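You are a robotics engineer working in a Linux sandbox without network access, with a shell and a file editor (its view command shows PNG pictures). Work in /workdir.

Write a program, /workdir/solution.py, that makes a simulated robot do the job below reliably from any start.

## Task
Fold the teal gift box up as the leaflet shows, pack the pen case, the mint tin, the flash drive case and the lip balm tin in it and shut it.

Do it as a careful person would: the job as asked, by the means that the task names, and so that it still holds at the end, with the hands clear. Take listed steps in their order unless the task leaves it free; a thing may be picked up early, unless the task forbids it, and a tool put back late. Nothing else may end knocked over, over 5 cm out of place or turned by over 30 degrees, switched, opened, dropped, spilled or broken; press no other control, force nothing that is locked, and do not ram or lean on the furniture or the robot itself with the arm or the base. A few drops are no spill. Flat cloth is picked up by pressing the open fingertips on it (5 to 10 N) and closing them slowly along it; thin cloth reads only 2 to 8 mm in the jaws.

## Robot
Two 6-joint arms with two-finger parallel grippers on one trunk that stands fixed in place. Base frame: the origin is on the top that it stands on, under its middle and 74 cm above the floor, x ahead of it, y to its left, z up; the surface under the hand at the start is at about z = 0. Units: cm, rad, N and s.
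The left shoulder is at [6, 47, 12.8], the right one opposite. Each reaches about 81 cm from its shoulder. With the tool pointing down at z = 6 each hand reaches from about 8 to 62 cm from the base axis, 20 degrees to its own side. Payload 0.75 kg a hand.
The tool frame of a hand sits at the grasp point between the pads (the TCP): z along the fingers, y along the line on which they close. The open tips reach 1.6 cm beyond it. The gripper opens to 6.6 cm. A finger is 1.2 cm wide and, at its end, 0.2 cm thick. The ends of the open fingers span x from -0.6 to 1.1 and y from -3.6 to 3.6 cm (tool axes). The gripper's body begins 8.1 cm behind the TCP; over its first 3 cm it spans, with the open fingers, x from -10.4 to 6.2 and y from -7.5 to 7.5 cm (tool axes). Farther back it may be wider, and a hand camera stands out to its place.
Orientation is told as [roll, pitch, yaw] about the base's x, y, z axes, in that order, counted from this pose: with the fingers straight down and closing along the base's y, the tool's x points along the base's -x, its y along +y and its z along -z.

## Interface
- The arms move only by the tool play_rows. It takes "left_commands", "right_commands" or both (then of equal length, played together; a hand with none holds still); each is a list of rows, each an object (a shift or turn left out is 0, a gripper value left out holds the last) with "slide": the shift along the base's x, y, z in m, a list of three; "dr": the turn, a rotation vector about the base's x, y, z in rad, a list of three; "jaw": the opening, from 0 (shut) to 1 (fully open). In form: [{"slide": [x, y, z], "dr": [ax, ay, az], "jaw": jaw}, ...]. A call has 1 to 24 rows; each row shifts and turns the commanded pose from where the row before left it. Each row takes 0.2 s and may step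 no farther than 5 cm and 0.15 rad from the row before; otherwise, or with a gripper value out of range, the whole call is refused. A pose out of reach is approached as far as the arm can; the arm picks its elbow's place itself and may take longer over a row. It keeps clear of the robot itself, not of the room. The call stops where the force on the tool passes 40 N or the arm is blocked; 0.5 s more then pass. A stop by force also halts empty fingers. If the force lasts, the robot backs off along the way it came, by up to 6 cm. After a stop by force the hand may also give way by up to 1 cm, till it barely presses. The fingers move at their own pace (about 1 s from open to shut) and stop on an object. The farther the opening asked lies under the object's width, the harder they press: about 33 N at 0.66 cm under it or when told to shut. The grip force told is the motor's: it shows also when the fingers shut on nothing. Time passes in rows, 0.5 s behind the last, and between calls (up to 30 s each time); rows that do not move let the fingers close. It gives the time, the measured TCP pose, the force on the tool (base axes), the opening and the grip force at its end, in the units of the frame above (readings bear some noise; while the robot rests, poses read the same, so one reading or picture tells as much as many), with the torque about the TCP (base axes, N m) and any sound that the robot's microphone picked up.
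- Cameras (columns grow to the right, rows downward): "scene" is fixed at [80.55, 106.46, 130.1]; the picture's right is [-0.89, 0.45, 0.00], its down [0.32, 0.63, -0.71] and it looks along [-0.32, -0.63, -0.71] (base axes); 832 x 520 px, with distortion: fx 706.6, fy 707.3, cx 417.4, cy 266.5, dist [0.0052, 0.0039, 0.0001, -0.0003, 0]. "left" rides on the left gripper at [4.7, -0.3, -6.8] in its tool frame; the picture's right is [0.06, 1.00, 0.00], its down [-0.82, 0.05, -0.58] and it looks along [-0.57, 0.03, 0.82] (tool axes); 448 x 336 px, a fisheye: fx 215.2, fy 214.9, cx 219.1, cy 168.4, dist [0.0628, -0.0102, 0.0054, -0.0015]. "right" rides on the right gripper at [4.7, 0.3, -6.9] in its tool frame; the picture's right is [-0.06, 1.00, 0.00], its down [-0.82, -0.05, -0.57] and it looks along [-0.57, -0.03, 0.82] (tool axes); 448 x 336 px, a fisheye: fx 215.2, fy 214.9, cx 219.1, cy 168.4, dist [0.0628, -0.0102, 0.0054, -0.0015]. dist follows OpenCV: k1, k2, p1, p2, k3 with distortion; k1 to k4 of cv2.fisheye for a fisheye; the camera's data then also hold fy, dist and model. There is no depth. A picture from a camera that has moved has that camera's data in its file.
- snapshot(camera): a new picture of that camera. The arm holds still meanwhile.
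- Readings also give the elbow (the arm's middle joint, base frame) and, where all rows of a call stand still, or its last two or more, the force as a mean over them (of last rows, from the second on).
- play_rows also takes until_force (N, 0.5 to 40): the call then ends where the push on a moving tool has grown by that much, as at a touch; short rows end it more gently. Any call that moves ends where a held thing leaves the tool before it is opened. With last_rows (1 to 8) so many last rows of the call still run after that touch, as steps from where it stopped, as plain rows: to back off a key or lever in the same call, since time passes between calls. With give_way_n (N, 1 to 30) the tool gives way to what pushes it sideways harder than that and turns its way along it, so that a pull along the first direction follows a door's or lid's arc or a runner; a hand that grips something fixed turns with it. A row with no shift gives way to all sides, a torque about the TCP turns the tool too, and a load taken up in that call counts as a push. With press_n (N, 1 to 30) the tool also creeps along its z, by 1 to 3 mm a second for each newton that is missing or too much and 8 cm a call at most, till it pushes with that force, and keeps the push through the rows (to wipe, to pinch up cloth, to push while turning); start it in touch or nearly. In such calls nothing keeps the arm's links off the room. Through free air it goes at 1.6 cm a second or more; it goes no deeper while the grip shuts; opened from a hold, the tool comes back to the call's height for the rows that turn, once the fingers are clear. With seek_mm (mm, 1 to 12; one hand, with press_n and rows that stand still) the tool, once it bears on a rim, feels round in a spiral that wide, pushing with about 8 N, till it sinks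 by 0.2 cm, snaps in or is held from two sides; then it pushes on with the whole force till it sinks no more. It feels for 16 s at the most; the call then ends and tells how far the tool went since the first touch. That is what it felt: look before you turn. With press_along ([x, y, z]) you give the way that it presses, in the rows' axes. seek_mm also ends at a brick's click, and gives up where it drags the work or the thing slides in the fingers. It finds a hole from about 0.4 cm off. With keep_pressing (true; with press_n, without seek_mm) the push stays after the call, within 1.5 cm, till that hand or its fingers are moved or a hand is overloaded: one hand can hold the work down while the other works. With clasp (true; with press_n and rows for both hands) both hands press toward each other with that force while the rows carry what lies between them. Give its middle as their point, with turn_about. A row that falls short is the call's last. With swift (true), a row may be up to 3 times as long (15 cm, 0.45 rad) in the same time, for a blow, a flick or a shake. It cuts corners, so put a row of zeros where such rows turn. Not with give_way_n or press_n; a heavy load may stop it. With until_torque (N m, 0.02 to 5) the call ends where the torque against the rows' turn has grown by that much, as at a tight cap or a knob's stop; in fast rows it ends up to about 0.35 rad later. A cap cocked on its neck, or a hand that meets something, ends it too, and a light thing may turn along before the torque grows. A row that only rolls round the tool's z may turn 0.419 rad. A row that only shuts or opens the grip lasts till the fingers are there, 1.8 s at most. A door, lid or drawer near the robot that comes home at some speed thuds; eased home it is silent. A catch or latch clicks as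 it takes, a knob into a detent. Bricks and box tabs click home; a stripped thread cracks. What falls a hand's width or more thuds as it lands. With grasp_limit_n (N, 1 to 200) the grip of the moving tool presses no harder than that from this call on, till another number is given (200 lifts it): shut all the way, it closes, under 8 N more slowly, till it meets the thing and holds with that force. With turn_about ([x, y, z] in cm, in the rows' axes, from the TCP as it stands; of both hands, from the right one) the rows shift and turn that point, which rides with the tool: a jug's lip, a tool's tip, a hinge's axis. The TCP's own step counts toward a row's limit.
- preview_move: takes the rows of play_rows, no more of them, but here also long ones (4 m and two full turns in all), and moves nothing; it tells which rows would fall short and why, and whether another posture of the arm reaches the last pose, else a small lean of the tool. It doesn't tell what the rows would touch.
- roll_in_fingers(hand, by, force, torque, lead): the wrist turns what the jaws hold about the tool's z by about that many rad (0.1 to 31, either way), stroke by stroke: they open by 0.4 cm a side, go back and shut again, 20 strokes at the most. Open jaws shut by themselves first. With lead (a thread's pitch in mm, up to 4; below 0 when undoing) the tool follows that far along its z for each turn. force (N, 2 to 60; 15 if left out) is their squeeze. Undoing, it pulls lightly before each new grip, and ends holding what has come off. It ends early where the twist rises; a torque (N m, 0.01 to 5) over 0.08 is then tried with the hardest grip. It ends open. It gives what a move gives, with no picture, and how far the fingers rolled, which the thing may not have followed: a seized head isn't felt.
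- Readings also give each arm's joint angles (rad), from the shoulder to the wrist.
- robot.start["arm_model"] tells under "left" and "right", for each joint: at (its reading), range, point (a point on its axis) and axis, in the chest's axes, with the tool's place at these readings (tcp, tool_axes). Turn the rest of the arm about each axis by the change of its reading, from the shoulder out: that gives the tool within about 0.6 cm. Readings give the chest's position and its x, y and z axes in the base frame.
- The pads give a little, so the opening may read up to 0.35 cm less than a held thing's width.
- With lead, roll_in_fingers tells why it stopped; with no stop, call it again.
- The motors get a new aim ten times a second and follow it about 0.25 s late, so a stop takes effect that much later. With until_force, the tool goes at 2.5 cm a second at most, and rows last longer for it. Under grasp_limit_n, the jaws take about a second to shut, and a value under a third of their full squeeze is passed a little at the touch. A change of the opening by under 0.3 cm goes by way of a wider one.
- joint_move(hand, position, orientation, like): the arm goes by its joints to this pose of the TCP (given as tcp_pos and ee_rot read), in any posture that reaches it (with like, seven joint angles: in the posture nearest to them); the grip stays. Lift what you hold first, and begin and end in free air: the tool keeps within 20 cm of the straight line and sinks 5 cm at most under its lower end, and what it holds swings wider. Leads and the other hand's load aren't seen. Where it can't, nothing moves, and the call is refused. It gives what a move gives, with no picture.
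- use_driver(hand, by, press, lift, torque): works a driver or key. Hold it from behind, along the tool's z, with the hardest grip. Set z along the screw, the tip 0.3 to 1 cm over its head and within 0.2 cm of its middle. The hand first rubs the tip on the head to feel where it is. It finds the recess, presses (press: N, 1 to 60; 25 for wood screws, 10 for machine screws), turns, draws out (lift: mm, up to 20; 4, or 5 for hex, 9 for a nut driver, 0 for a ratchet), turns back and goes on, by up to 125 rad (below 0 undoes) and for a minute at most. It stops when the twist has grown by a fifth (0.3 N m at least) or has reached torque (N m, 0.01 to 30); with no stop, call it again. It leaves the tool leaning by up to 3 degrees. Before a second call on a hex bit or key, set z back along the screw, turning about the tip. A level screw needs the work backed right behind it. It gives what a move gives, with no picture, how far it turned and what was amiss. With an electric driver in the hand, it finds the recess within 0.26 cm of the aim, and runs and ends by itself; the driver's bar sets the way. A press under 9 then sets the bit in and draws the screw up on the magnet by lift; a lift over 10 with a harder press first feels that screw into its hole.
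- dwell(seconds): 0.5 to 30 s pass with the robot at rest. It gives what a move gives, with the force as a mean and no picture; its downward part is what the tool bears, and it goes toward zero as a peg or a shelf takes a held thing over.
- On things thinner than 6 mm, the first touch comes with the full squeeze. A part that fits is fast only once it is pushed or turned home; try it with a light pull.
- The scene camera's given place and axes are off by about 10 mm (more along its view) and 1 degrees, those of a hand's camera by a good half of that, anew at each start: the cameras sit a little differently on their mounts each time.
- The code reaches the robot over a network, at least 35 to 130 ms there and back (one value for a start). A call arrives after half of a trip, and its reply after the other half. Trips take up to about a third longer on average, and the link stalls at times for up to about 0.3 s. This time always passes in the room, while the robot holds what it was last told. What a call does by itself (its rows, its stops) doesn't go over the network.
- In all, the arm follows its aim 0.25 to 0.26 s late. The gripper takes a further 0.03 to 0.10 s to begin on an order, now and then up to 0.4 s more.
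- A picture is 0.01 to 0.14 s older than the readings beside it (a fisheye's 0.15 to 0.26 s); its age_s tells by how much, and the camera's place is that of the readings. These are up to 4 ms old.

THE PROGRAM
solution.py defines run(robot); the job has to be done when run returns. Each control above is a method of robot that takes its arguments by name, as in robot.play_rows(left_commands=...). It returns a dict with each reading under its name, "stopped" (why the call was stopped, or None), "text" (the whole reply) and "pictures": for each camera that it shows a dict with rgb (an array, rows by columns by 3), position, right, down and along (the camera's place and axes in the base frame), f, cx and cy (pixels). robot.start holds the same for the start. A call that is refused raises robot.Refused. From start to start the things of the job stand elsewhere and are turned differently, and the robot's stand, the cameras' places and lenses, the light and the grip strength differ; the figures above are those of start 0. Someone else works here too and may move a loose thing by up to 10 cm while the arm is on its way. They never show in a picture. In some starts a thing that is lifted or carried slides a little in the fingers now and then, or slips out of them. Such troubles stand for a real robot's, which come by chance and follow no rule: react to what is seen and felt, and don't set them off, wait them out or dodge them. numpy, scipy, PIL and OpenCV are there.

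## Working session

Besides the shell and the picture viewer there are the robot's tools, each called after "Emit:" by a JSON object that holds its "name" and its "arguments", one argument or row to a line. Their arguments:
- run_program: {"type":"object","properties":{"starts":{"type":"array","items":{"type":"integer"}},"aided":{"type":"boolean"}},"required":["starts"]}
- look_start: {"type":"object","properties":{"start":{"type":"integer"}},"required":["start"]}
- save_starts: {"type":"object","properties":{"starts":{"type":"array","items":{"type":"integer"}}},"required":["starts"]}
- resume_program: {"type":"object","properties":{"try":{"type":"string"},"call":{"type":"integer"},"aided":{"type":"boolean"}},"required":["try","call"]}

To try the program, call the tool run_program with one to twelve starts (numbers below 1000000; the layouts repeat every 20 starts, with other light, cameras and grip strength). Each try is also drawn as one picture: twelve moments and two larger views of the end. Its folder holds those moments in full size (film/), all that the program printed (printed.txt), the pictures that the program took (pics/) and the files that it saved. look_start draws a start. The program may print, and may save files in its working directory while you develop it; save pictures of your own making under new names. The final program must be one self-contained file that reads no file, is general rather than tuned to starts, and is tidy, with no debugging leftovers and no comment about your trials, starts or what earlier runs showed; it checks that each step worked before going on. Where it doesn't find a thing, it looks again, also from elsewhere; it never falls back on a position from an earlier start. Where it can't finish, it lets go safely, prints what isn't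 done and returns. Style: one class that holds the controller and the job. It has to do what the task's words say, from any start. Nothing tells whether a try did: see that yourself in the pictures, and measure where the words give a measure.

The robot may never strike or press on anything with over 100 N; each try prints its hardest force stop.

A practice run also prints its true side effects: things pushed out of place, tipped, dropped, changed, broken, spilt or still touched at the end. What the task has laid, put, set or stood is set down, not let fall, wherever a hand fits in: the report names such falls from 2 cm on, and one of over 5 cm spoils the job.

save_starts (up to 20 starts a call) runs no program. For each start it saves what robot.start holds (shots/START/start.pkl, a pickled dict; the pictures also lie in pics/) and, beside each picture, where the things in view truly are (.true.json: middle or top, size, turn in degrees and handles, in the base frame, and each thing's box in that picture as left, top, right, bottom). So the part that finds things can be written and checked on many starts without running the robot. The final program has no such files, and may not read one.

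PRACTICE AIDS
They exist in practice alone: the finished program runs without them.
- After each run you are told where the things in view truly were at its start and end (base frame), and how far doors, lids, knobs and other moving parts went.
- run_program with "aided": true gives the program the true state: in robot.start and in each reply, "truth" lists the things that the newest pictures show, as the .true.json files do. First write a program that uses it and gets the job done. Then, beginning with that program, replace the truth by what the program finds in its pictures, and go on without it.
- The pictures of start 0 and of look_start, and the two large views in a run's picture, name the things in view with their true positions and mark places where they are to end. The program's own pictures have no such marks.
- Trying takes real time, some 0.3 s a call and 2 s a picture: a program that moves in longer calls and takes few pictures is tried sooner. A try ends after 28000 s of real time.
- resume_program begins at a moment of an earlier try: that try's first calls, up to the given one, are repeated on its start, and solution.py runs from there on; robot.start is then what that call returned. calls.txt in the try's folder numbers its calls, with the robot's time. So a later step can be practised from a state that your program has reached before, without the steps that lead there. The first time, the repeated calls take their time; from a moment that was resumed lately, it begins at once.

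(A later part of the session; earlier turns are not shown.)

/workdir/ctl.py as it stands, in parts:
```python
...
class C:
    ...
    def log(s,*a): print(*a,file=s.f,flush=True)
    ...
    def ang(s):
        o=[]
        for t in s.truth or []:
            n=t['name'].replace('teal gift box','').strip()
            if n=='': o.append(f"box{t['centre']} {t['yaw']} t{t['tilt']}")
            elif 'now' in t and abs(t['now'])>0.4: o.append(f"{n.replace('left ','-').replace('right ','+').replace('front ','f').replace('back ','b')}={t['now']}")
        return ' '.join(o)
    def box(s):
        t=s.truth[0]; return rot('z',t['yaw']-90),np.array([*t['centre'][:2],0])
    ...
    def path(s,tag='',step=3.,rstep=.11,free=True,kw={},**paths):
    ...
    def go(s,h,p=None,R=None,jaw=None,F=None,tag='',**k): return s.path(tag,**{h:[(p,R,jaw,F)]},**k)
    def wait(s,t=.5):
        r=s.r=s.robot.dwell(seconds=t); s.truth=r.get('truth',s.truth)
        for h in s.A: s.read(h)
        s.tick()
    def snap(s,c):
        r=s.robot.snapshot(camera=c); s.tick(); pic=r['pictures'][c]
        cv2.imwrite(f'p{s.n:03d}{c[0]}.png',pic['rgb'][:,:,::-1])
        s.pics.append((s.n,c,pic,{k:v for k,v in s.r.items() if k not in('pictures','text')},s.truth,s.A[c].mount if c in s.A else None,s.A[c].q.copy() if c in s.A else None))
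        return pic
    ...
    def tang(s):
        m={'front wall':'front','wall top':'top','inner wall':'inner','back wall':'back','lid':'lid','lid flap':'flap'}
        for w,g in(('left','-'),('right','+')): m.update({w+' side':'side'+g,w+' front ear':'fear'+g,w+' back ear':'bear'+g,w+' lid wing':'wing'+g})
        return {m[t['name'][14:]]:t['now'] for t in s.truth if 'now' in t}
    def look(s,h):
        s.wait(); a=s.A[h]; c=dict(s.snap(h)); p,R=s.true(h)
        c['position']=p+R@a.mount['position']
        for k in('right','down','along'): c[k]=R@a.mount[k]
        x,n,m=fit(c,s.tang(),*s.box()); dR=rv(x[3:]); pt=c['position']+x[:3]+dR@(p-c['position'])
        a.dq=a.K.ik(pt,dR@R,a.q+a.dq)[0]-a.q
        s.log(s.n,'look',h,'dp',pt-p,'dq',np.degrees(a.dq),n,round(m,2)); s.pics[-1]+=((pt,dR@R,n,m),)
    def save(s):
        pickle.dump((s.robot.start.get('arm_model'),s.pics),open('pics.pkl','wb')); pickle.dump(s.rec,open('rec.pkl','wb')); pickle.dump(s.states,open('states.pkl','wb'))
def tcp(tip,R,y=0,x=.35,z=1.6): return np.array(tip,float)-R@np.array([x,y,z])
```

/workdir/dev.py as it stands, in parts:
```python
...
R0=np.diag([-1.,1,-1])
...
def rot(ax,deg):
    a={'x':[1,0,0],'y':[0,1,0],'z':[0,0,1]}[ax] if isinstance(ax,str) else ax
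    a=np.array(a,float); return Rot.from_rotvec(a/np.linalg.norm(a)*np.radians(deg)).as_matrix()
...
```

```bash
cd /workdir; cat boxm.py kin.py t4.py dev.py cam.py mont.py
```

```text
import numpy as np, cv2
from scipy.spatial.transform import Rotation as Rot
from cam import proj
CARD=0.3
def _mirror(o): return [(u,-v) for u,v in o][::-1]
def _sym(half): return half+_mirror(half)
# name: parent, pivot (u,v), axis (u,v), outline (counter-clockwise, flat blank)
PANELS={'base':(None,(0,0),(1,0),_sym([(7.15,9.65),(-7.15,9.65)])),
 'front':('base',(7.15,0),(0,-1),_sym([(11.85,9.65),(7.15,9.65)])),
 'top':('front',(11.85,0),(0,-1),_sym([(12.5,9.3),(11.85,9.3)])),
 'inner':('top',(12.5,0),(0,-1),_sym([(16.95,3.65),(17.25,3.8),(17.25,6.9),(16.95,7.05),(16.95,9.0),(12.5,9.25)])),
 'back':('base',(-7.15,0),(0,1),_sym([(-7.15,9.65),(-11.9,9.65)])),
 'lid':('back',(-11.9,0),(0,1),_sym([(-11.9,9.25),(-25.2,9.25)])),
 'flap':('lid',(-25.2,0),(0,1),_sym([(-25.2,8.6),(-29.0,7.5)]))}
for s,n in((1,'+'),(-1,'-')):
    m=(lambda o:o) if s>0 else _mirror
    PANELS['side'+n]=('base',(0,9.65*s),(s,0),m([(6.85,9.65),(6.85,14.35),(-6.95,14.35),(-6.95,9.65)]))
    PANELS['fear'+n]=('side'+n,(6.85,0),(0,-1),m([(12.75,9.95),(12.75,13.1),(10.8,14.15),(6.85,14.15),(6.85,9.95)]))
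    PANELS['bear'+n]=('side'+n,(-6.95,0),(0,1),m([(-6.95,9.95),(-6.95,14.15),(-10.3,14.15),(-12.25,13.3),(-12.25,9.95)]))
    PANELS['wing'+n]=('lid',(0,9.25*s),(s,0),m([(-12.3,9.25),(-12.8,10.2),(-14.2,11.6),(-16.5,12.9),(-22.9,12.9),(-24.3,9.25)]))
SLOTS=[[(6.15,3.55),(6.15,7.15),(6.7,7.15),(6.7,3.55)]]; SLOTS.append(_mirror(SLOTS[0]))
NAMES=list(PANELS)
def frames(ang):
    F={}
    for n,(par,pv,ax,_) in PANELS.items():
        if par is None: F[n]=(np.eye(3),np.zeros(3)); continue
        R=cv2.Rodrigues(np.array([*ax,0.])*np.radians(ang.get(n,0.)))[0]; p=np.array([*pv,CARD/2])
        Rp,tp=F[par]; F[n]=(Rp@R,Rp@(p-R@p)+tp)
    return F
def samples(step=.4):
    P,N,I=[],[],[]
    for i,(n,(par,pv,ax,o)) in enumerate(PANELS.items()):
        for ring in [o]+(SLOTS if n=='base' else []):
            ring=np.array(ring,float)
            for a,b in zip(ring,np.roll(ring,-1,0)):
                L=np.linalg.norm(b-a); k=int(L/step)
                if L<.9: continue
                d=(b-a)/L
                for t in (np.arange(k)+.5)/k:
                    P.append([*(a+t*(b-a)),CARD/2]); N.append([d[1],-d[0],0]); I.append(i)
    return np.array(P),np.array(N),np.array(I)
SP,SN,SI=samples()
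def inside(o,q):
    o=np.array(o,float); a,b=o,np.roll(o,-1,0)
    x,y=q[:,0,None],q[:,1,None]
    c=((a[:,1]>y)!=(b[:,1]>y))&(x<(b[:,0]-a[:,0])*(y-a[:,1])/(b[:,1]-a[:,1]+1e-12)+a[:,0])
    return c.sum(1)%2==1
def hits(F,C,Q):
    """ray parameter of first panel hit on rays C->Q"""
    best=np.full(len(Q),np.inf)
    for n,(R,t) in F.items():
        c=(C-t)@R; d=(Q-C)@R
        s=(CARD/2-c[2])/(d[:,2]+1e-12); q=c+s[:,None]*d
        ok=(s>0)&inside(PANELS[n][3],q)
        if n=='base':
            for sl in SLOTS: ok&=~inside(sl,q)
        best=np.where(ok&(s<best),s,best)
    return best
def draw(c,ang,Rb,tb,sc=2):
    im=cv2.resize(c['rgb'][:,:,::-1],None,fx=sc,fy=sc,interpolation=cv2.INTER_CUBIC); F=frames(ang)
    for i,n in enumerate(NAMES):
        R,t=F[n]; uv=proj(c,((SP[SI==i]+[0,0,.15])@R.T+t)@Rb.T+tb)
        for x,y in (uv+.5)*sc-.5:
            if abs(x)<1e4 and abs(y)<1e4: cv2.circle(im,(int(round(x)),int(round(y))),1,(0,0,255),-1)
    return im
def moved(c,x):
    R=cv2.Rodrigues(np.array(x[3:6],float))[0]; o=dict(c); o['position']=np.array(c['position'])+x[:3]
    for k in('right','down','along'): o[k]=R@np.array(c[k])
    return o
def bil(im,uv): return cv2.remap(im,uv[...,0].astype(np.float32),uv[...,1].astype(np.float32),cv2.INTER_LINEAR,borderValue=0)
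def points(ang):
    F=frames(ang); R=np.array([F[n][0] for n in NAMES])[SI]; t=np.array([F[n][1] for n in NAMES])[SI]
    return F,np.einsum('nij,nj->ni',R,SP)+t,np.einsum('nij,nj->ni',R,SN),R[:,:,2]
def fit(c,ang,Rb,tb,reach=(30,20,12,8,5,3,3),ret=False):
    f=cv2.GaussianBlur(c['rgb'].astype(np.float32),(0,0),.6)
    D=(f[...,1]+f[...,2])/2-f[...,0]; L=f.mean(2); T=D/(L+25)
    x=np.zeros(6); H,W=L.shape
    F,P,N,Wn=points(ang)
    for r in reach:
        cc=moved(c,x); C=(cc['position']-tb)@Rb
        V=P-C; E=np.cross(Wn,N); O=np.cross(E,V); O*=np.sign((O*N).sum(1))[:,None]; O/=np.linalg.norm(O,axis=1)[:,None]
        Q=P+Wn*np.sign((O*Wn).sum(1))[:,None]*CARD/2
        free=np.isinf(hits(F,C,Q+O*.35))
        Qw=Q@Rb.T+tb; uv=proj(cc,Qw); e=proj(cc,Qw+E@Rb.T*.05)-uv; o=proj(cc,Qw+O@Rb.T*.05)-uv
        n=np.stack([e[:,1],-e[:,0]],1); n*=np.sign((n*o).sum(1))[:,None]; n/=np.linalg.norm(n,axis=1)[:,None]+1e-9
        ok=free&(uv[:,0]>3)&(uv[:,0]<W-4)&(uv[:,1]>3)&(uv[:,1]<H-4)
        uv,n,Qw=uv[ok],n[ok],Qw[ok]; idx=np.nonzero(ok)[0]
        s=np.arange(-r-3,r+3.01,.5); G=uv[:,None]+n[:,None]*s[None,:,None]
        d,t,l=bil(D,G),bil(T,G),bil(L,G)
        g=(d[:,5:-7]-d[:,7:-5]); good=(t[:,:-12]>.2)&(t[:,12:]<.1)&(l[:,12:]>.7*l[:,:-12])
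        sc=np.where(good,g,0)*np.exp(-.5*(s[6:-6]/r)**2); k=sc.argmax(1); ar=np.arange(len(k))
        v=(sc[ar,k]>4)&(k>0)&(k<g.shape[1]-1); k=np.clip(k,1,g.shape[1]-2)
        a,b,cq=g[ar,k-1],g[ar,k],g[ar,k+1]
        off=s[6:-6][k]+.5*np.clip(.5*(a-cq)/np.minimum(a-2*b+cq,-1e-6),-1,1)
        tgt=((uv+n*off[:,None])*n).sum(1)[v]; n,Qw,idx=n[v],Qw[v],idx[v]
        res=lambda y:(proj(moved(c,y),Qw)*n).sum(1)-tgt
        for it in range(3):
            e=res(x); J=np.stack([(res(x+1e-4*np.eye(6)[i])-e)/1e-4 for i in range(6)],1)
            w=1/(1+(e/(r/5))**2)/(r/5)**2; Pr=np.diag([1/2.**2]*3+[1/.1**2]*3)*4
            x-=np.linalg.solve(J.T@(J*w[:,None])+Pr,J.T@(w*e)+Pr@x)
    e=res(x)
    if ret: return x,e,idx,Qw,n
    return x,len(e),np.median(abs(e))
import numpy as np, cv2
def rv(v): return cv2.Rodrigues(np.array(v,float))[0]
def lg(R):
    from scipy.spatial.transform import Rotation as Rot
    return Rot.from_matrix(R).as_rotvec()
IDX=[0,1,3,4,5,6]
class Kin:
    def __init__(s,m,chest=(0,0,12.8)):
        s.at=np.array(m['at'])[IDX]; s.ax=np.array(m['axis'])[IDX]; s.ax/=np.linalg.norm(s.ax,axis=1)[:,None]
        s.pt=np.array(m['point'])[IDX]+chest; s.tcp=np.array(m['tcp'])+chest
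        u,_,v=np.linalg.svd(np.array(m['tool_axes']).T); s.R=u@v; s.rng=np.array(m['range'])[IDX]
    def fk(s,q,full=False):
        R=np.eye(3); t=np.zeros(3); A=[];P=[]
        for a,p,d in zip(s.ax,s.pt,q-s.at):
            A.append(R@a); P.append(R@p+t)
            Q=rv(a*d); t=R@(p-Q@p)+t; R=R@Q
        p=R@s.tcp+t; A=np.array(A);P=np.array(P)
        J=np.vstack([np.cross(A,p-P).T,A.T])
        return (p,R@s.R,J,P) if full else (p,R@s.R,J)
    def ik(s,p,R,q):
        q=np.array(q,float)
        for i in range(60):
            a,B,J=s.fk(q); e=np.r_[p-a,20*lg(R@B.T)]; J[3:]*=20
            if np.linalg.norm(e)<1e-3: break
            d=J.T@np.linalg.solve(J@J.T+np.eye(6)*.3,e); q+=d*min(1,.4/abs(d).max())
        return q,np.linalg.norm(e)
from boxm import *; import pickle,glob
from dev import pose
from scipy.optimize import least_squares
np.set_printoptions(precision=3,suppress=True,linewidth=200)
def tool_cam(c,p,R):
    o=dict(c); o['position']=(c['position']-p)@R
    for k in('right','down','along'): o[k]=c[k]@R
    return o
def fpts(g,o):
    xa,ya,xb,yb,dx3,dy3,dx2,dy2,ya2=g
    P=[];T=[];O=[]
    for s in(-1,1):
        m=np.array([1,s,1]); A=np.array([xa,o/2+ya,1.6]); B=np.array([xb,o/2+yb,1.6]); A2=np.array([xa,o/2+ya2,1.6])
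        for a,d,ts,out in((A,np.array([dx3,dy3,-1]),np.linspace(.3,2.5,10),[1,0,.3]),(B,np.array([dx2,dy2,-1]),np.linspace(.3,5,12),[0,-1,0]),(B,A2-B,np.linspace(.2,.8,5),[0,-1,0])):
            for t in ts: P.append((a+t*d)*m); T.append(d*m); O.append(out*m)
    return np.array(P),np.array(T),np.array(O,float)
def normals(c,P,T,O):
    uv=proj(c,P); e=proj(c,P+T*.01)-uv; o=proj(c,P+O*.01)-uv
    n=np.stack([e[:,1],-e[:,0]],1); n*=np.sign((n*o).sum(1))[:,None]; return uv,n/np.linalg.norm(n,axis=1)[:,None]
def coarse(c,g,o):
    L=np.log(cv2.GaussianBlur(c['rgb'].astype(np.float32).max(2),(0,0),1.5)+20)
    P,T,O=fpts(g,o); uv,n=normals(c,P,T,O); best=np.zeros(3)
    for r,st in((2.4,.2),(.2,.05)):
        a=np.arange(-r,r+.01,st); G=np.stack(np.meshgrid(a,a,a),-1).reshape(-1,3)+best
        uv=proj(c,P[None]-G[:,None]); k=4 if st>.1 else 2
        s=np.minimum(bil(L,uv+k*n)-bil(L,uv-k*n),.8).mean(1); best=G[s.argmax()]
    return best,s.max()
def meas(c,g,o,r=4):
    L=cv2.GaussianBlur(c['rgb'].astype(np.float32).max(2),(0,0),.6)
    P,T,O=fpts(g,o); uv,n=normals(c,P,T,O); s=np.arange(-r,r+.01,.25)
    l=bil(L,uv[:,None]+n[:,None]*s[None,:,None]); gr=l[:,4:]-l[:,:-4]; k=gr.argmax(1)
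    return n,((uv+n*s[2:-2][k][:,None])*n).sum(1),gr.max(1)>12
if __name__=='__main__':
  sets=[]
  for d,sel in(('runs/003_start11',slice(5,9)),('runs/005_start6',slice(0,5)),('runs/005_start13',slice(0,5))):
    am,pics=pickle.load(open(d+'/pics.pkl','rb'))
    sets.append([(tool_cam(c,*pose(r,cn)),r[cn+'_opening']) for n,cn,c,r,tr in pics[sel]])
  g=np.array([.85,.15,-.35,0,.3,.37,-.3,.07,0]); X=[]
  for S in sets:
    b,sc=coarse(S[0][0],g,S[0][1]); print(b,sc); X.append(np.r_[b,0,0,0])
  X=np.array(X)
  for r in (8,5,3,3):
    M=[[meas(moved(c,x),g,o,r) for c,o in S] for S,x in zip(sets,X)]
    def f(z):
        g=z[:9];X=z[9:].reshape(-1,6); e=[[(g[0]+g[2]-.5)*100]]
        for S,x,m in zip(sets,X,M):
            e.append(x[3:]/.009*.5)
            for (c,o),(n,t,v) in zip(S,m): e.append(((proj(moved(c,x),fpts(g,o)[0])*n).sum(1)-t)[v])
        return np.concatenate(e)
    z=least_squares(f,np.r_[g,X.ravel()],loss='soft_l1',f_scale=.5); g=z.x[:9];X=z.x[9:].reshape(-1,6)
    print(g,np.median(abs(z.fun)))
  for S,x in zip(sets,X): print(x[:3],np.degrees(x[3:]),moved(S[0][0],x)['position'])
  ims=[]
  for S,x in zip(sets,X):
    for c,o in (S[0],S[3]):
        im=cv2.resize(c['rgb'][:,:,::-1],None,fx=2,fy=2,interpolation=cv2.INTER_CUBIC)
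        for u,v in (proj(moved(c,x),fpts(g,o)[0])+.5)*2-.5: cv2.circle(im,(round(u),round(v)),1,(0,0,255),-1)
        ims.append(im[170:450,100:800])
  cv2.imwrite('v/a.png',np.vstack([np.hstack(ims[i:i+2]) for i in range(0,6,2)]))
import numpy as np, time, json, pickle
from scipy.spatial.transform import Rotation as Rot
R0=np.diag([-1.,1,-1])
np.set_printoptions(precision=2,suppress=True,linewidth=200)
def rot(ax,deg):
    a={'x':[1,0,0],'y':[0,1,0],'z':[0,0,1]}[ax] if isinstance(ax,str) else ax
    a=np.array(a,float); return Rot.from_rotvec(a/np.linalg.norm(a)*np.radians(deg)).as_matrix()
def pose(r,h):
    return np.array(r[h+'_tcp_pos']), Rot.from_euler('xyz',r[h+'_ee_rot']).as_matrix()@R0
class D:
    def __init__(s,robot,state=None):
        s.robot=robot; s.r=robot.start; s.f=open('log.txt','w'); s.n=0; s.rec=[]
        s.cmd={h:pose(s.r,h) for h in('left','right')}
        s.truth=s.r.get('truth'); s.pics=[]
    def log(s,*a): print(*a,file=s.f,flush=True)
    def ang(s):
        o=[]
        for t in s.truth or []:
            n=t['name'].replace('teal gift box','').strip()
            if n=='': o.append(f"box{t['centre']} yaw{t['yaw']} tilt{t['tilt']}")
            elif 'now' in t and abs(t['now'])>0.4: o.append(f"{n}={t['now']}")
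        return ' '.join(o)
    def got(s,r,tag,hs):
        s.n+=1; s.r=r; s.truth=r.get('truth',s.truth)
        s.rec.append((tag,dict(s.cmd),{k:v for k,v in r.items() if k not in('pictures','text','truth')}))
        for h in hs:
            p,R=pose(r,h)
            s.log(f"{s.n} {tag} t={r['clock']} {h[0]} p={p} err={p-s.cmd[h][0]} rerr={np.degrees(Rot.from_matrix(R@s.cmd[h][1].T).as_rotvec()).round(1)} F={r.get(h+'_mean force',r[h+'_contact_force'])} o={r[h+'_opening']} g={r[h+'_finger_force']}", ('STOP '+str(r['stopped'])) if r['stopped'] else '')
        extra=[l for l in r['text'].split('\n') if not l.startswith(('left_','right_','clock','chest','left joints','right joints','stops so far','stopped in'))]
        if extra: s.log('    TXT',extra)
        if s.truth: s.log('      ',s.ang())
    def path(s,tag='',step=3.,rstep=.12,kw={},**paths):
        """paths: hand -> list of (p,R,jaw); equal lengths"""
        rows={h:[] for h in paths}
        for k in range(len(next(iter(paths.values())))):
            d={}
            for h,P in paths.items():
                p,R,j=P[k]; p0,Ra=s.cmd[h]
                p=p0 if p is None else np.array(p,float); R=Ra if R is None else R
                d[h]=(p-p0,Rot.from_matrix(R@Ra.T).as_rotvec(),j); s.cmd[h]=(p,R)
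            n=int(max(max(np.linalg.norm(a)/step,np.linalg.norm(b)/rstep) for a,b,_ in d.values())-1e-6)+1
            for h,(a,b,j) in d.items():
                row={'slide':list(a/n/100),'dr':list(b/n)}
                if j is not None: row['jaw']=j
                rows[h]+=[row]*n
        N=len(next(iter(rows.values())))
        for i in range(0,N,24):
            r=s.robot.play_rows(**{h+'_commands':v[i:i+24] for h,v in rows.items()},**kw)
            s.got(r,tag,list(paths))
            if r['stopped']:
                for h in paths: s.cmd[h]=pose(r,h)
                break
        return r
    def go(s,h,p=None,R=None,jaw=None,tag='',**k):
        return s.path(tag,**{h:[(p,R,jaw)]},**k)
    def snap(s,c):
        r=s.robot.snapshot(camera=c); s.n+=1; s.truth=r.get('truth',s.truth)
        s.log(s.n,'snap',c,s.ang())
        s.pics.append((s.n,c,r['pictures'][c],{k:v for k,v in s.r.items() if k not in('pictures','text')},s.truth))
        return r['pictures'][c]
    def save(s): pickle.dump((s.robot.start.get('arm_model'),s.pics),open('pics.pkl','wb')); pickle.dump(s.rec,open('rec.pkl','wb'))
import numpy as np, cv2, json
def load(path):
    d=json.load(open(path.replace('.png','.json')))
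    d['rgb']=cv2.imread(path)[:,:,::-1].copy()
    return d
def proj(c,P):
    P=np.asarray(P,float)
    R=np.array([c['right'],c['down'],c['along']],float)
    q=(P-np.array(c['position']))@R.T
    k=c['dist']
    if c['model']=='fisheye':
        r=np.hypot(q[...,0],q[...,1])+1e-9; th=np.arctan2(r,q[...,2]); t2=th*th
        s=th*(1+t2*(k[0]+t2*(k[1]+t2*(k[2]+t2*k[3]))))/r
        x,y=q[...,0]*s,q[...,1]*s
    else:
        x,y=q[...,0]/q[...,2],q[...,1]/q[...,2]; r2=x*x+y*y
        s=1+r2*(k[0]+r2*(k[1]+r2*k[4]))
        x,y=x*s+2*k[2]*x*y+k[3]*(r2+2*x*x), y*s+k[2]*(r2+2*y*y)+2*k[3]*x*y
    return np.stack([c['f']*x+c['cx'],c['fy']*y+c['cy']],-1)
def rect(c,x0,x1,y0,y1,z=0.3,s=20):
    xs=np.arange(x0,x1,1/s); ys=np.arange(y1,y0,-1/s)
    X,Y=np.meshgrid(xs,ys)
    uv=proj(c,np.stack([X,Y,np.full_like(X,z)],-1)).astype(np.float32)
    return cv2.remap(c['rgb'],uv[...,0],uv[...,1],cv2.INTER_CUBIC)
import sys, cv2, numpy as np
# usage: mont.py out cols scale files...
out,cols,sc=sys.argv[1],int(sys.argv[2]),float(sys.argv[3])
ims=[]
import os
if os.path.exists(out): os.remove(out)
for f in [f for f in sys.argv[4:] if os.path.exists(f)]:
    im=cv2.imread(f); im=cv2.resize(im,None,fx=sc,fy=sc,interpolation=cv2.INTER_CUBIC if sc>1 else cv2.INTER_AREA)
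    cv2.putText(im,f.split('/')[-1][:-4],(4,16),0,.55,(0,255,255),1,cv2.LINE_AA); ims.append(im)
H=max(i.shape[0] for i in ims); W=max(i.shape[1] for i in ims)
rows=(len(ims)+cols-1)//cols
M=np.zeros((rows*H,cols*W,3),np.uint8)
for k,i in enumerate(ims): M[k//cols*H:k//cols*H+i.shape[0],k%cols*W:k%cols*W+i.shape[1]]=i
cv2.imwrite(out,M)
```

View /workdir/start0/pics/000_scene.png

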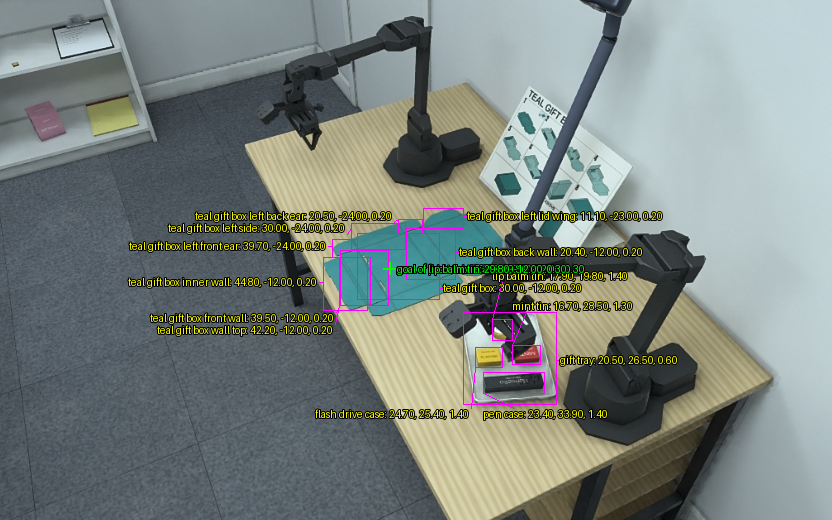

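```bash
cd /workdir; cat > solution.py <<'E'
import sys; sys.path.insert(0,'/workdir')
from ctl import *
def run(robot):
    d=C(robot,('008',11))
    try: job(d)
    finally: d.save()
def job(d):
  for tau,Fy,amax,da in((45,12,30,6),(45,12,60,10),(25,12,90,10)):
    d.log('---',tau,Fy,amax,da)
    bx,by=d.box()[1][:2]
    RR=rot('x',tau)@R0
    T=lambda y,z: tcp([bx,by+y,z],RR,y=-3.3)
    d.go('right',T(-15.3,2.5),RR)
    d.go('right',T(-15,1.2),RR); d.look('right')
    d.go('right',T(-15,.8),RR)
    h=.2*np.sin(np.radians(tau))
    d.go('right',T(-15,h),F=[0,0,-3],tag='down',step=.3)
    d.path(right=[(T(-14.35,h),None,None,[0,0,-3]),(T(-14.35,h),None,None,[0,Fy,-2])],tag='push',step=.2,free=False)
    r=4.7
    d.path(right=[(T(-9.65-r*np.cos(a),h+r*np.sin(a)),None,None,[0,Fy*np.cos(a),-Fy*np.sin(a)]) for a in np.radians(np.arange(da,amax+1,da))],tag='arc')
    for i in range(3): d.wait(); d.log(d.ang())
    d.snap('right')
    d.go('right',d.A['right'].goal[0]+[0,-2,2],tag='back',step=.5)
    d.wait(2); d.log(d.ang())
    if d.tang()['side-']>3: break
E
```

```text
(no output)
```

Emit:
{"name": "resume_program", "arguments": {
  "try": "008_start13",
  "call": 11,
  "aided": true
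}}

```text
start 13: the program ran to its end; ended at 28 s after 14 calls; force stops 0; side effects: gift box is still touched; picture: runs/009_start13/film.png
truly, at the start (base frame, cm): teal gift box middle [25.0, -12.0, 0.2], turned 90.0 degrees; pen case middle [35.9, 22.8, 1.4], turned -118.0 degrees; teal gift box inside top [24.8, -12.0, 0.3], turned 90.0 degrees; mint tin middle [31.3, 30.2, 1.3], turned -118.0 degrees; flash drive case middle [27.3, 22.6, 1.4], turned -118.0 degrees; lip balm tin middle [22.5, 30.0, 1.4], turned -118.0 degrees; teal gift box right front ear middle [34.7, 0.0, 0.2], turned to -0.0 degrees (shut 90.0, open 0.0); teal gift box front wall middle [34.5, -12.0, 0.2], turned to -0.0 degrees (shut 90.0, open 0.0); teal gift box wall top middle [37.2, -12.0, 0.2], turned to -0.0 degrees (shut 90.0, open 0.0); teal gift box inner wall middle [39.8, -12.0, 0.2], turned to 0.0 degrees (shut 90.0, open 0.0); teal gift box right side middle [25.0, 0.0, 0.2], turned to 0.0 degrees (shut 90.0, open 0.0); teal gift box left front ear middle [34.7, -24.0, 0.2], turned to -0.0 degrees (shut 90.0, open 0.0); teal gift box right back ear middle [15.5, 0.0, 0.2], turned to 0.0 degrees (shut 90.0, open 0.0); teal gift box back wall middle [15.4, -12.0, 0.2], turned to -0.0 degrees (shut 90.0, open 0.0); teal gift box left side middle [25.0, -24.0, 0.2], turned to 0.0 degrees (shut 90.0, open 0.0); gift tray middle [28.9, 26.6, 0.6], turned -118.0 degrees
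truly, at the end (base frame, cm): teal gift box middle [24.9, -11.9, 0.2], turned 90.0 degrees; pen case middle [35.9, 22.8, 1.4], turned -118.0 degrees; teal gift box inside top [24.8, -11.9, 0.3], turned 90.0 degrees; mint tin middle [31.3, 30.2, 1.3], turned -118.0 degrees; flash drive case middle [27.3, 22.6, 1.4], turned -118.0 degrees; lip balm tin middle [22.5, 30.0, 1.4], turned -118.0 degrees; teal gift box right side middle [25.0, 0.1, 0.2], turned to 0.1 degrees (shut 90.0, open 0.0); teal gift box left side middle [24.9, -23.9, 0.5], turned to 9.3 degrees (shut 90.0, open 0.0); teal gift box back wall middle [15.4, -11.9, 0.2], turned to 0.1 degrees (shut 90.0, open 0.0); teal gift box front wall middle [34.5, -11.9, 0.2], turned to 0.0 degrees (shut 90.0, open 0.0); teal gift box right back ear middle [15.5, 0.1, 0.2], turned to 0.1 degrees (shut 90.0, open 0.0); teal gift box right front ear middle [34.7, 0.1, 0.2], turned to 0.0 degrees (shut 90.0, open 0.0); teal gift box left front ear middle [34.7, -23.9, 0.5], turned to -0.0 degrees (shut 90.0, open 0.0); teal gift box left back ear middle [15.5, -23.8, 0.5], turned to 0.0 degrees (shut 90.0, open 0.0); teal gift box wall top middle [37.2, -11.9, 0.2], turned to -0.0 degrees (shut 90.0, open 0.0); teal gift box inner wall middle [39.8, -11.9, 0.2], turned to -0.0 degrees (shut 90.0, open 0.0)
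truly, parts that move: teal gift box right front ear turns from 90 (shut) to 0 (open) degrees: -0 at the start, -0 to -0 on the way, 0 at the end; teal gift box front wall turns from 90 (shut) to 0 (open) degrees: -0 at the start, -0 to -0 on the way, 0 at the end; teal gift box wall top turns from 90 (shut) to 0 (open) degrees: -0 at the start, -0 to -0 on the way, -0 at the end; teal gift box inner wall turns from 90 (shut) to 0 (open) degrees: 0 at the start, 0 to 0 on the way, -0 at the end; teal gift box right side turns from 90 (shut) to 0 (open) degrees: 0 at the start, 0 to 0.1 on the way, 0.1 at the end; teal gift box left front ear turns from 90 (shut) to 0 (open) degrees: -0 at the start, -0 to -0 on the way, -0 at the end; teal gift box right back ear turns from 90 (shut) to 0 (open) degrees: 0 at the start, 0 to 0.1 on the way, 0.1 at the end; teal gift box back wall turns from 90 (shut) to 0 (open) degrees: -0 at the start, -0 to 0.1 on the way, 0.1 at the end
```

```bash
cd /workdir; cat $(ls -d runs/* | tail -1)/log.txt
```

```text
--- 45 12 30 6
12  r e=[-0.451 -0.394  0.146] re=0.6 F=[2 1 2] o=6.6 box[25.0, -12.0, 0.2] 90.0 t0 
13  r e=[-0.048 -0.09   0.04 ] re=0.5 F=[-3 -3  2] o=6.6 box[25.0, -12.0, 0.2] 90.0 t0 
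15 look right dp [-0.109 -0.096 -0.164] dq [-1.941 -0.18   0.604  3.276  0.344 -5.658] 151 0.12
16  r e=[-0.018 -0.004 -0.022] re=0.4 F=[-5 -3  0] o=6.6 box[25.0, -12.0, 0.2] 90.0 t0 
17 down r e=[-0.239 -0.179 -0.019] re=0.3 F=[-1 -6 15] o=6.51 box[25.0, -12.0, 0.2] 90.0 t0 
18 push r e=[-0.118 -0.038  0.159] re=0.2 F=[ -2 -15  -3] o=6.6 box[25.0, -12.0, 0.2] 90.0 t0 -side=0.6 
19 arc r e=[-0.168 -0.101 -0.275] re=0.3 F=[ 1 -9 -5] o=6.6 box[24.9, -11.9, 0.2] 90.0 t0 -side=25.7 
box[24.9, -11.9, 0.2] 90.0 t0 -side=26.2
box[24.9, -11.9, 0.2] 90.0 t0 -side=26.6
box[24.9, -11.9, 0.2] 90.0 t0 -side=27.0
24 back r e=[0.122 0.049 0.183] re=0.6 F=[ 0  0 -6] o=6.6 box[24.9, -11.9, 0.2] 90.0 t0 -side=9.3 
box[24.9, -11.9, 0.2] 90.0 t0 -side=9.3
```

```bash
cd /workdir; cat > solution.py <<'E'
import sys; sys.path.insert(0,'/workdir')
from ctl import *
def run(robot):
    d=C(robot,('009',18))
    try: job(d)
    finally: d.save()
def job(d):
    tau,Fy,amax,da=45,12,50,8
    bx,by=d.box()[1][:2]
    RR=rot('x',tau)@R0
    T=lambda y,z: tcp([bx,by+y,z],RR,y=-3.3)
    h=.2*np.sin(np.radians(tau))
    r=4.7
    d.path(right=[(T(-9.65-r*np.cos(a),h+r*np.sin(a)),None,None,[0,Fy*np.cos(a),-Fy*np.sin(a)]) for a in np.radians(np.arange(da,amax+1,da))],tag='arc')
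    d.go('right',d.A['right'].goal[0]+[0,-2,2],tag='back',step=.5)
    d.go('right',T(-16,3));d.go('right',T(-15.5,.8));d.go('right',T(-13,.8),step=1)
    r=3.7; a0=20
    P=lambda a: T(-9.65-r*np.cos(a)-.15*np.sin(a),r*np.sin(a)-.15*np.cos(a))
    for a1 in (70,90,100,110,120):
        d.path(right=[(P(a),None) for a in np.radians(np.arange(a0,a1+1,10))],tag=f'push{a1}')
        d.wait(1); d.log(d.ang(),d.r['right_contact_force'])
        a0=a1-30
        d.path(right=[(P(a),None) for a in np.radians(np.arange(a1,a0-1,-10))],tag='back')
    d.wait(10); d.log(d.ang())
    d.snap('right');d.snap('left');d.snap('scene')
E
```

```text
(no output)
```

Emit:
{"name": "resume_program", "arguments": {
  "try": "009_start13",
  "call": 18,
  "aided": true
}}

```text
start 13: the program ran to its end; ended at 59 s after 24 calls; force stops 0; side effects: gift box is still touched; gift box left side is still touched; picture: runs/010_start13/film.png
truly, at the start (base frame, cm): teal gift box middle [25.0, -12.0, 0.2], turned 90.0 degrees; pen case middle [35.9, 22.8, 1.4], turned -118.0 degrees; teal gift box inside top [24.8, -12.0, 0.3], turned 90.0 degrees; mint tin middle [31.3, 30.2, 1.3], turned -118.0 degrees; flash drive case middle [27.3, 22.6, 1.4], turned -118.0 degrees; lip balm tin middle [22.5, 30.0, 1.4], turned -118.0 degrees; teal gift box right front ear middle [34.7, 0.0, 0.2], turned to -0.0 degrees (shut 90.0, open 0.0); teal gift box front wall middle [34.5, -12.0, 0.2], turned to -0.0 degrees (shut 90.0, open 0.0); teal gift box wall top middle [37.2, -12.0, 0.2], turned to -0.0 degrees (shut 90.0, open 0.0); teal gift box inner wall middle [39.8, -12.0, 0.2], turned to 0.0 degrees (shut 90.0, open 0.0); teal gift box right side middle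 [25.0, 0.0, 0.2], turned to 0.0 degrees (shut 90.0, open 0.0); teal gift box left front ear middle [34.7, -24.0, 0.2], turned to -0.0 degrees (shut 90.0, open 0.0); teal gift box right back ear middle [15.5, 0.0, 0.2], turned to 0.0 degrees (shut 90.0, open 0.0); teal gift box back wall middle [15.4, -12.0, 0.2], turned to -0.0 degrees (shut 90.0, open 0.0); teal gift box left side middle [25.0, -24.0, 0.2], turned to 0.0 degrees (shut 90.0, open 0.0); gift tray middle [28.9, 26.6, 0.6], turned -118.0 degrees
truly, at the end (base frame, cm): teal gift box middle [24.9, -11.9, 0.2], turned 90.0 degrees; pen case middle [35.9, 22.8, 1.4], turned -118.0 degrees; teal gift box inside top [24.8, -11.9, 0.3], turned 90.0 degrees; mint tin middle [31.3, 30.2, 1.3], turned -118.0 degrees; flash drive case middle [27.3, 22.6, 1.4], turned -118.0 degrees; lip balm tin middle [22.5, 30.0, 1.4], turned -118.0 degrees; teal gift box left side middle [24.9, -21.5, 2.5], turned to 90.7 degrees (shut 90.0, open 0.0); teal gift box right side middle [24.9, 0.2, 0.2], turned to 0.1 degrees (shut 90.0, open 0.0); teal gift box left front ear middle [34.7, -21.5, 2.5], turned to -0.0 degrees (shut 90.0, open 0.0); teal gift box left back ear middle [15.4, -21.5, 2.5], turned to 0.0 degrees (shut 90.0, open 0.0); teal gift box back wall middle [15.4, -11.8, 0.2], turned to 0.1 degrees (shut 90.0, open 0.0); teal gift box front wall middle [34.5, -11.9, 0.2], turned to 0.0 degrees (shut 90.0, open 0.0); teal gift box right back ear middle [15.5, 0.1, 0.2], turned to 0.1 degrees (shut 90.0, open 0.0); teal gift box right front ear middle [34.7, 0.1, 0.2], turned to 0.0 degrees (shut 90.0, open 0.0); teal gift box wall top middle [37.1, -11.9, 0.2], turned to -0.0 degrees (shut 90.0, open 0.0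); teal gift box inner wall middle [39.8, -11.9, 0.2], turned to -0.0 degrees (shut 90.0, open 0.0)
truly, parts that move: teal gift box right front ear turns from 90 (shut) to 0 (open) degrees: -0 at the start, -0 to -0 on the way, 0 at the end; teal gift box front wall turns from 90 (shut) to 0 (open) degrees: -0 at the start, -0 to -0 on the way, 0 at the end; teal gift box wall top turns from 90 (shut) to 0 (open) degrees: -0 at the start, -0 to -0 on the way, -0 at the end; teal gift box inner wall turns from 90 (shut) to 0 (open) degrees: 0 at the start, 0 to 0 on the way, -0 at the end; teal gift box right side turns from 90 (shut) to 0 (open) degrees: 0 at the start, 0 to 0.1 on the way, 0.1 at the end; teal gift box left front ear turns from 90 (shut) to 0 (open) degrees: -0 at the start, -0 to -0 on the way, -0 at the end; teal gift box right back ear turns from 90 (shut) to 0 (open) degrees: 0 at the start, 0 to 0.1 on the way, 0.1 at the end; teal gift box back wall turns from 90 (shut) to 0 (open) degrees: -0 at the start, -0 to 0.1 on the way, 0.1 at the end
```

```bash
cd /workdir; D=$(ls -d runs/* | tail -1); cat $D/log.txt; python mont.py v/a.png 3 1 $D/p0*.png
```

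```text
19 arc r e=[-0.187 -0.288 -0.393] re=0.8 F=[ -1 -10  -1] o=6.6 box[24.9, -11.9, 0.2] 90.0 t0 -side=41.7 
20 back r e=[0.125 0.142 0.149] re=0.2 F=[-1  0 -5] o=6.6 box[24.9, -11.9, 0.2] 90.0 t0 -side=15.5 
21  r e=[-0.202  0.015  0.042] re=0.3 F=[1 1 3] o=6.6 box[24.9, -11.9, 0.2] 90.0 t0 -side=15.5 
22  r e=[-0.218 -0.161 -0.175] re=0.3 F=[1 0 3] o=6.6 box[24.9, -11.9, 0.2] 90.0 t0 -side=15.5 
23  r e=[ 0.005 -0.174 -0.259] re=0.5 F=[-3 -5  1] o=6.6 box[24.9, -11.9, 0.2] 90.0 t0 -side=17.9 
24 push70 r e=[ 0.04  -0.164 -0.278] re=0.6 F=[ 1 -5 -7] o=6.6 box[24.9, -11.9, 0.2] 90.0 t0 -side=66.1 
box[24.9, -11.9, 0.2] 90.0 t0 -side=68.5 [0.1, -4.3, -6.1]
26 back r e=[0.018 0.159 0.152] re=0.5 F=[1 1 2] o=6.6 box[24.9, -11.9, 0.2] 90.0 t0 -side=43.7 
27 push90 r e=[ 0.052 -0.085 -0.24 ] re=0.2 F=[-5 -8  1] o=6.6 box[24.9, -11.9, 0.2] 90.0 t0 -side=90.1 
box[24.9, -11.9, 0.2] 90.0 t0 -side=91.1 [-4.8, -6.9, -0.6]
29 back r e=[0.    0.144 0.159] re=0.2 F=[0 1 3] o=6.6 box[24.9, -11.9, 0.2] 90.0 t0 -side=63.5 
30 push100 r e=[ 0.012 -0.131 -0.139] re=0.2 F=[-4 -8  0] o=6.6 box[24.9, -11.9, 0.2] 90.0 t0 -side=99.8 
box[24.9, -11.9, 0.2] 90.0 t0 -side=101.2 [-3.7, -6.1, 0.6]
32 back r e=[0.043 0.173 0.31 ] re=0.5 F=[ 4  3 -3] o=6.6 box[24.9, -11.9, 0.2] 90.0 t0 -side=74.8 
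33 push110 r e=[ 0.027 -0.158 -0.238] re=0.6 F=[-4 -8  2] o=6.6 box[24.9, -11.9, 0.2] 90.0 t0 -side=109.9 
box[24.9, -11.9, 0.2] 90.0 t0 -side=111.2 [-3.3, -7.1, 0.7]
35 back r e=[0.023 0.154 0.143] re=0.6 F=[ 5  3 -2] o=6.6 box[24.9, -11.9, 0.2] 90.0 t0 -side=84.2 
36 push120 r e=[ 0.01  -0.059 -0.118] re=0.4 F=[-4 -6  3] o=6.6 box[24.9, -11.9, 0.2] 90.0 t0 -side=121.5 
box[24.9, -11.9, 0.2] 90.0 t0 -side=123.1 [-3.5, -7.9, 2.0]
38 back r e=[-0.029  0.109  0.142] re=0.2 F=[ 4  4 -3] o=6.6 box[24.9, -11.9, 0.2] 90.0 t0 -side=93.0 
box[24.9, -11.9, 0.2] 90.0 t0 -side=90.8
```

```bash
cd /workdir; cat > solution.py <<'E'
import sys; sys.path.insert(0,'/workdir')
from ctl import *
def run(robot):
    d=C(robot,('010',38))
    try: job(d)
    finally: d.save()
def job(d):
    tau=45
    bx,by=d.box()[1][:2]
    RR=rot('x',tau)@R0
    T=lambda y,z: tcp([bx,by+y,z],RR,y=-3.3)
    r=3.7
    P=lambda a: T(-9.65-r*np.cos(a)-.15*np.sin(a),r*np.sin(a)-.15*np.cos(a))
    def arc(a0,a1):
        d.path(right=[(P(a),None) for a in np.radians(np.linspace(a0,a1,int(abs(a1-a0)/10)+2))],tag=f'arc{a1}')
    arc(90,20); d.wait(2); d.log(d.ang()); d.wait(10); d.log(d.ang())
    arc(20,120); d.wait(15); d.log(d.ang()); arc(120,20); d.wait(2); d.log(d.ang())
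    arc(20,150); d.wait(1); d.log(d.ang()); arc(150,20); d.wait(2); d.log(d.ang())
    d.wait(10); d.log(d.ang())
E
```

```text
(no output)
```

Emit:
{"name": "resume_program", "arguments": {
  "try": "010_start13",
  "call": 38,
  "aided": true
}}

```text
start 13: the program ran to its end; ended at 109 s after 12 calls; force stops 0; side effects: gift box is still touched; picture: runs/011_start13/film.png
truly, at the start (base frame, cm): teal gift box middle [25.0, -12.0, 0.2], turned 90.0 degrees; pen case middle [35.9, 22.8, 1.4], turned -118.0 degrees; teal gift box inside top [24.8, -12.0, 0.3], turned 90.0 degrees; mint tin middle [31.3, 30.2, 1.3], turned -118.0 degrees; flash drive case middle [27.3, 22.6, 1.4], turned -118.0 degrees; lip balm tin middle [22.5, 30.0, 1.4], turned -118.0 degrees; teal gift box right front ear middle [34.7, 0.0, 0.2], turned to -0.0 degrees (shut 90.0, open 0.0); teal gift box front wall middle [34.5, -12.0, 0.2], turned to -0.0 degrees (shut 90.0, open 0.0); teal gift box wall top middle [37.2, -12.0, 0.2], turned to -0.0 degrees (shut 90.0, open 0.0); teal gift box inner wall middle [39.8, -12.0, 0.2], turned to 0.0 degrees (shut 90.0, open 0.0); teal gift box right side middle [25.0, 0.0, 0.2], turned to 0.0 degrees (shut 90.0, open 0.0); teal gift box left front ear middle [34.7, -24.0, 0.2], turned to -0.0 degrees (shut 90.0, open 0.0); teal gift box right back ear middle [15.5, 0.0, 0.2], turned to 0.0 degrees (shut 90.0, open 0.0); teal gift box back wall middle [15.4, -12.0, 0.2], turned to -0.0 degrees (shut 90.0, open 0.0); teal gift box left side middle [25.0, -24.0, 0.2], turned to 0.0 degrees (shut 90.0, open 0.0); gift tray middle [28.9, 26.6, 0.6], turned -118.0 degrees
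truly, at the end (base frame, cm): teal gift box middle [25.0, -11.8, 0.2], turned 90.0 degrees; pen case middle [35.9, 22.8, 1.4], turned -118.0 degrees; teal gift box inside top [24.8, -11.8, 0.3], turned 90.0 degrees; mint tin middle [31.3, 30.2, 1.3], turned -118.0 degrees; flash drive case middle [27.3, 22.6, 1.4], turned -118.0 degrees; lip balm tin middle [22.5, 30.0, 1.4], turned -118.0 degrees; teal gift box left side middle [25.0, -21.6, 2.5], turned to 84.8 degrees (shut 90.0, open 0.0); teal gift box right side middle [24.9, 0.2, 0.2], turned to 0.1 degrees (shut 90.0, open 0.0); teal gift box left back ear middle [15.7, -22.7, 2.4], turned to -24.1 degrees (shut 90.0, open 0.0); teal gift box left front ear middle [34.4, -22.8, 2.4], turned to -24.1 degrees (shut 90.0, open 0.0); teal gift box back wall middle [15.4, -11.8, 0.2], turned to 0.1 degrees (shut 90.0, open 0.0); teal gift box front wall middle [34.5, -11.8, 0.2], turned to 0.0 degrees (shut 90.0, open 0.0); teal gift box right back ear middle [15.5, 0.2, 0.2], turned to 0.1 degrees (shut 90.0, open 0.0); teal gift box right front ear middle [34.7, 0.2, 0.2], turned to 0.0 degrees (shut 90.0, open 0.0); teal gift box wall top middle [37.2, -11.8, 0.2], turned to -0.0 degrees (shut 90.0, open 0.0); teal gift box inner wall middle [39.8, -11.8, 0.2], turned to -0.0 degrees (shut 90.0, open 0.0)
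truly, parts that move: teal gift box right front ear turns from 90 (shut) to 0 (open) degrees: -0 at the start, -0 to -0 on the way, 0 at the end; teal gift box front wall turns from 90 (shut) to 0 (open) degrees: -0 at the start, -0 to -0 on the way, 0 at the end; teal gift box wall top turns from 90 (shut) to 0 (open) degrees: -0 at the start, -0 to -0 on the way, -0 at the end; teal gift box inner wall turns from 90 (shut) to 0 (open) degrees: 0 at the start, 0 to 0 on the way, -0 at the end; teal gift box right side turns from 90 (shut) to 0 (open) degrees: 0 at the start, 0 to 0.1 on the way, 0.1 at the end; teal gift box left front ear turns from 90 (shut) to 0 (open) degrees: -0 at the start, -50.8 to -0 on the way, -24.1 at the end; teal gift box right back ear turns from 90 (shut) to 0 (open) degrees: 0 at the start, 0 to 0.1 on the way, 0.1 at the end; teal gift box back wall turns from 90 (shut) to 0 (open) degrees: -0 at the start, -0 to 0.1 on the way, 0.1 at the end
```

```bash
cd /workdir; D=$(ls -d runs/* | tail -1); cat $D/log.txt
```

```text
39 arc20 r e=[ 0.039 -0.084  0.023] re=0.1 F=[2 1 3] o=6.6 box[24.9, -11.9, 0.2] 90.0 t0 -side=68.0 
box[24.9, -11.9, 0.2] 90.0 t0 -side=68.0
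box[24.9, -11.9, 0.2] 90.0 t0 -side=67.9
42 arc120 r e=[ 0.01  -0.067 -0.263] re=0.3 F=[-4 -7  2] o=6.6 box[24.9, -11.9, 0.2] 90.0 t0 -side=123.6 
box[24.9, -11.8, 0.2] 90.0 t0 -side=126.1
44 arc20 r e=[0.055 0.055 0.176] re=0.3 F=[0 1 2] o=6.6 box[24.9, -11.8, 0.2] 90.0 t0 -side=74.6 
box[24.9, -11.8, 0.2] 90.0 t0 -side=74.6
46 arc150 r e=[ 0.027 -0.415  0.141] re=0.4 F=[ -9 -27  20] o=6.6 box[25.0, -11.8, 0.1] 90.0 t0 -side=146.1 -fear=-22.6 -bear=-22.5 
box[25.0, -11.8, 0.1] 90.0 t0 -side=152.6 -fear=-50.6 -bear=-50.5
48 arc20 r e=[ 0.006  0.233 -0.035] re=0.3 F=[1 2 2] o=6.6 box[25.0, -11.8, 0.2] 90.0 t0 -side=84.8 -fear=-24.1 -bear=-24.1 
box[25.0, -11.8, 0.2] 90.0 t0 -side=84.8 -fear=-24.1 -bear=-24.1
box[25.0, -11.8, 0.2] 90.0 t0 -side=84.8 -bear=-24.1 -fear=-24.1
```

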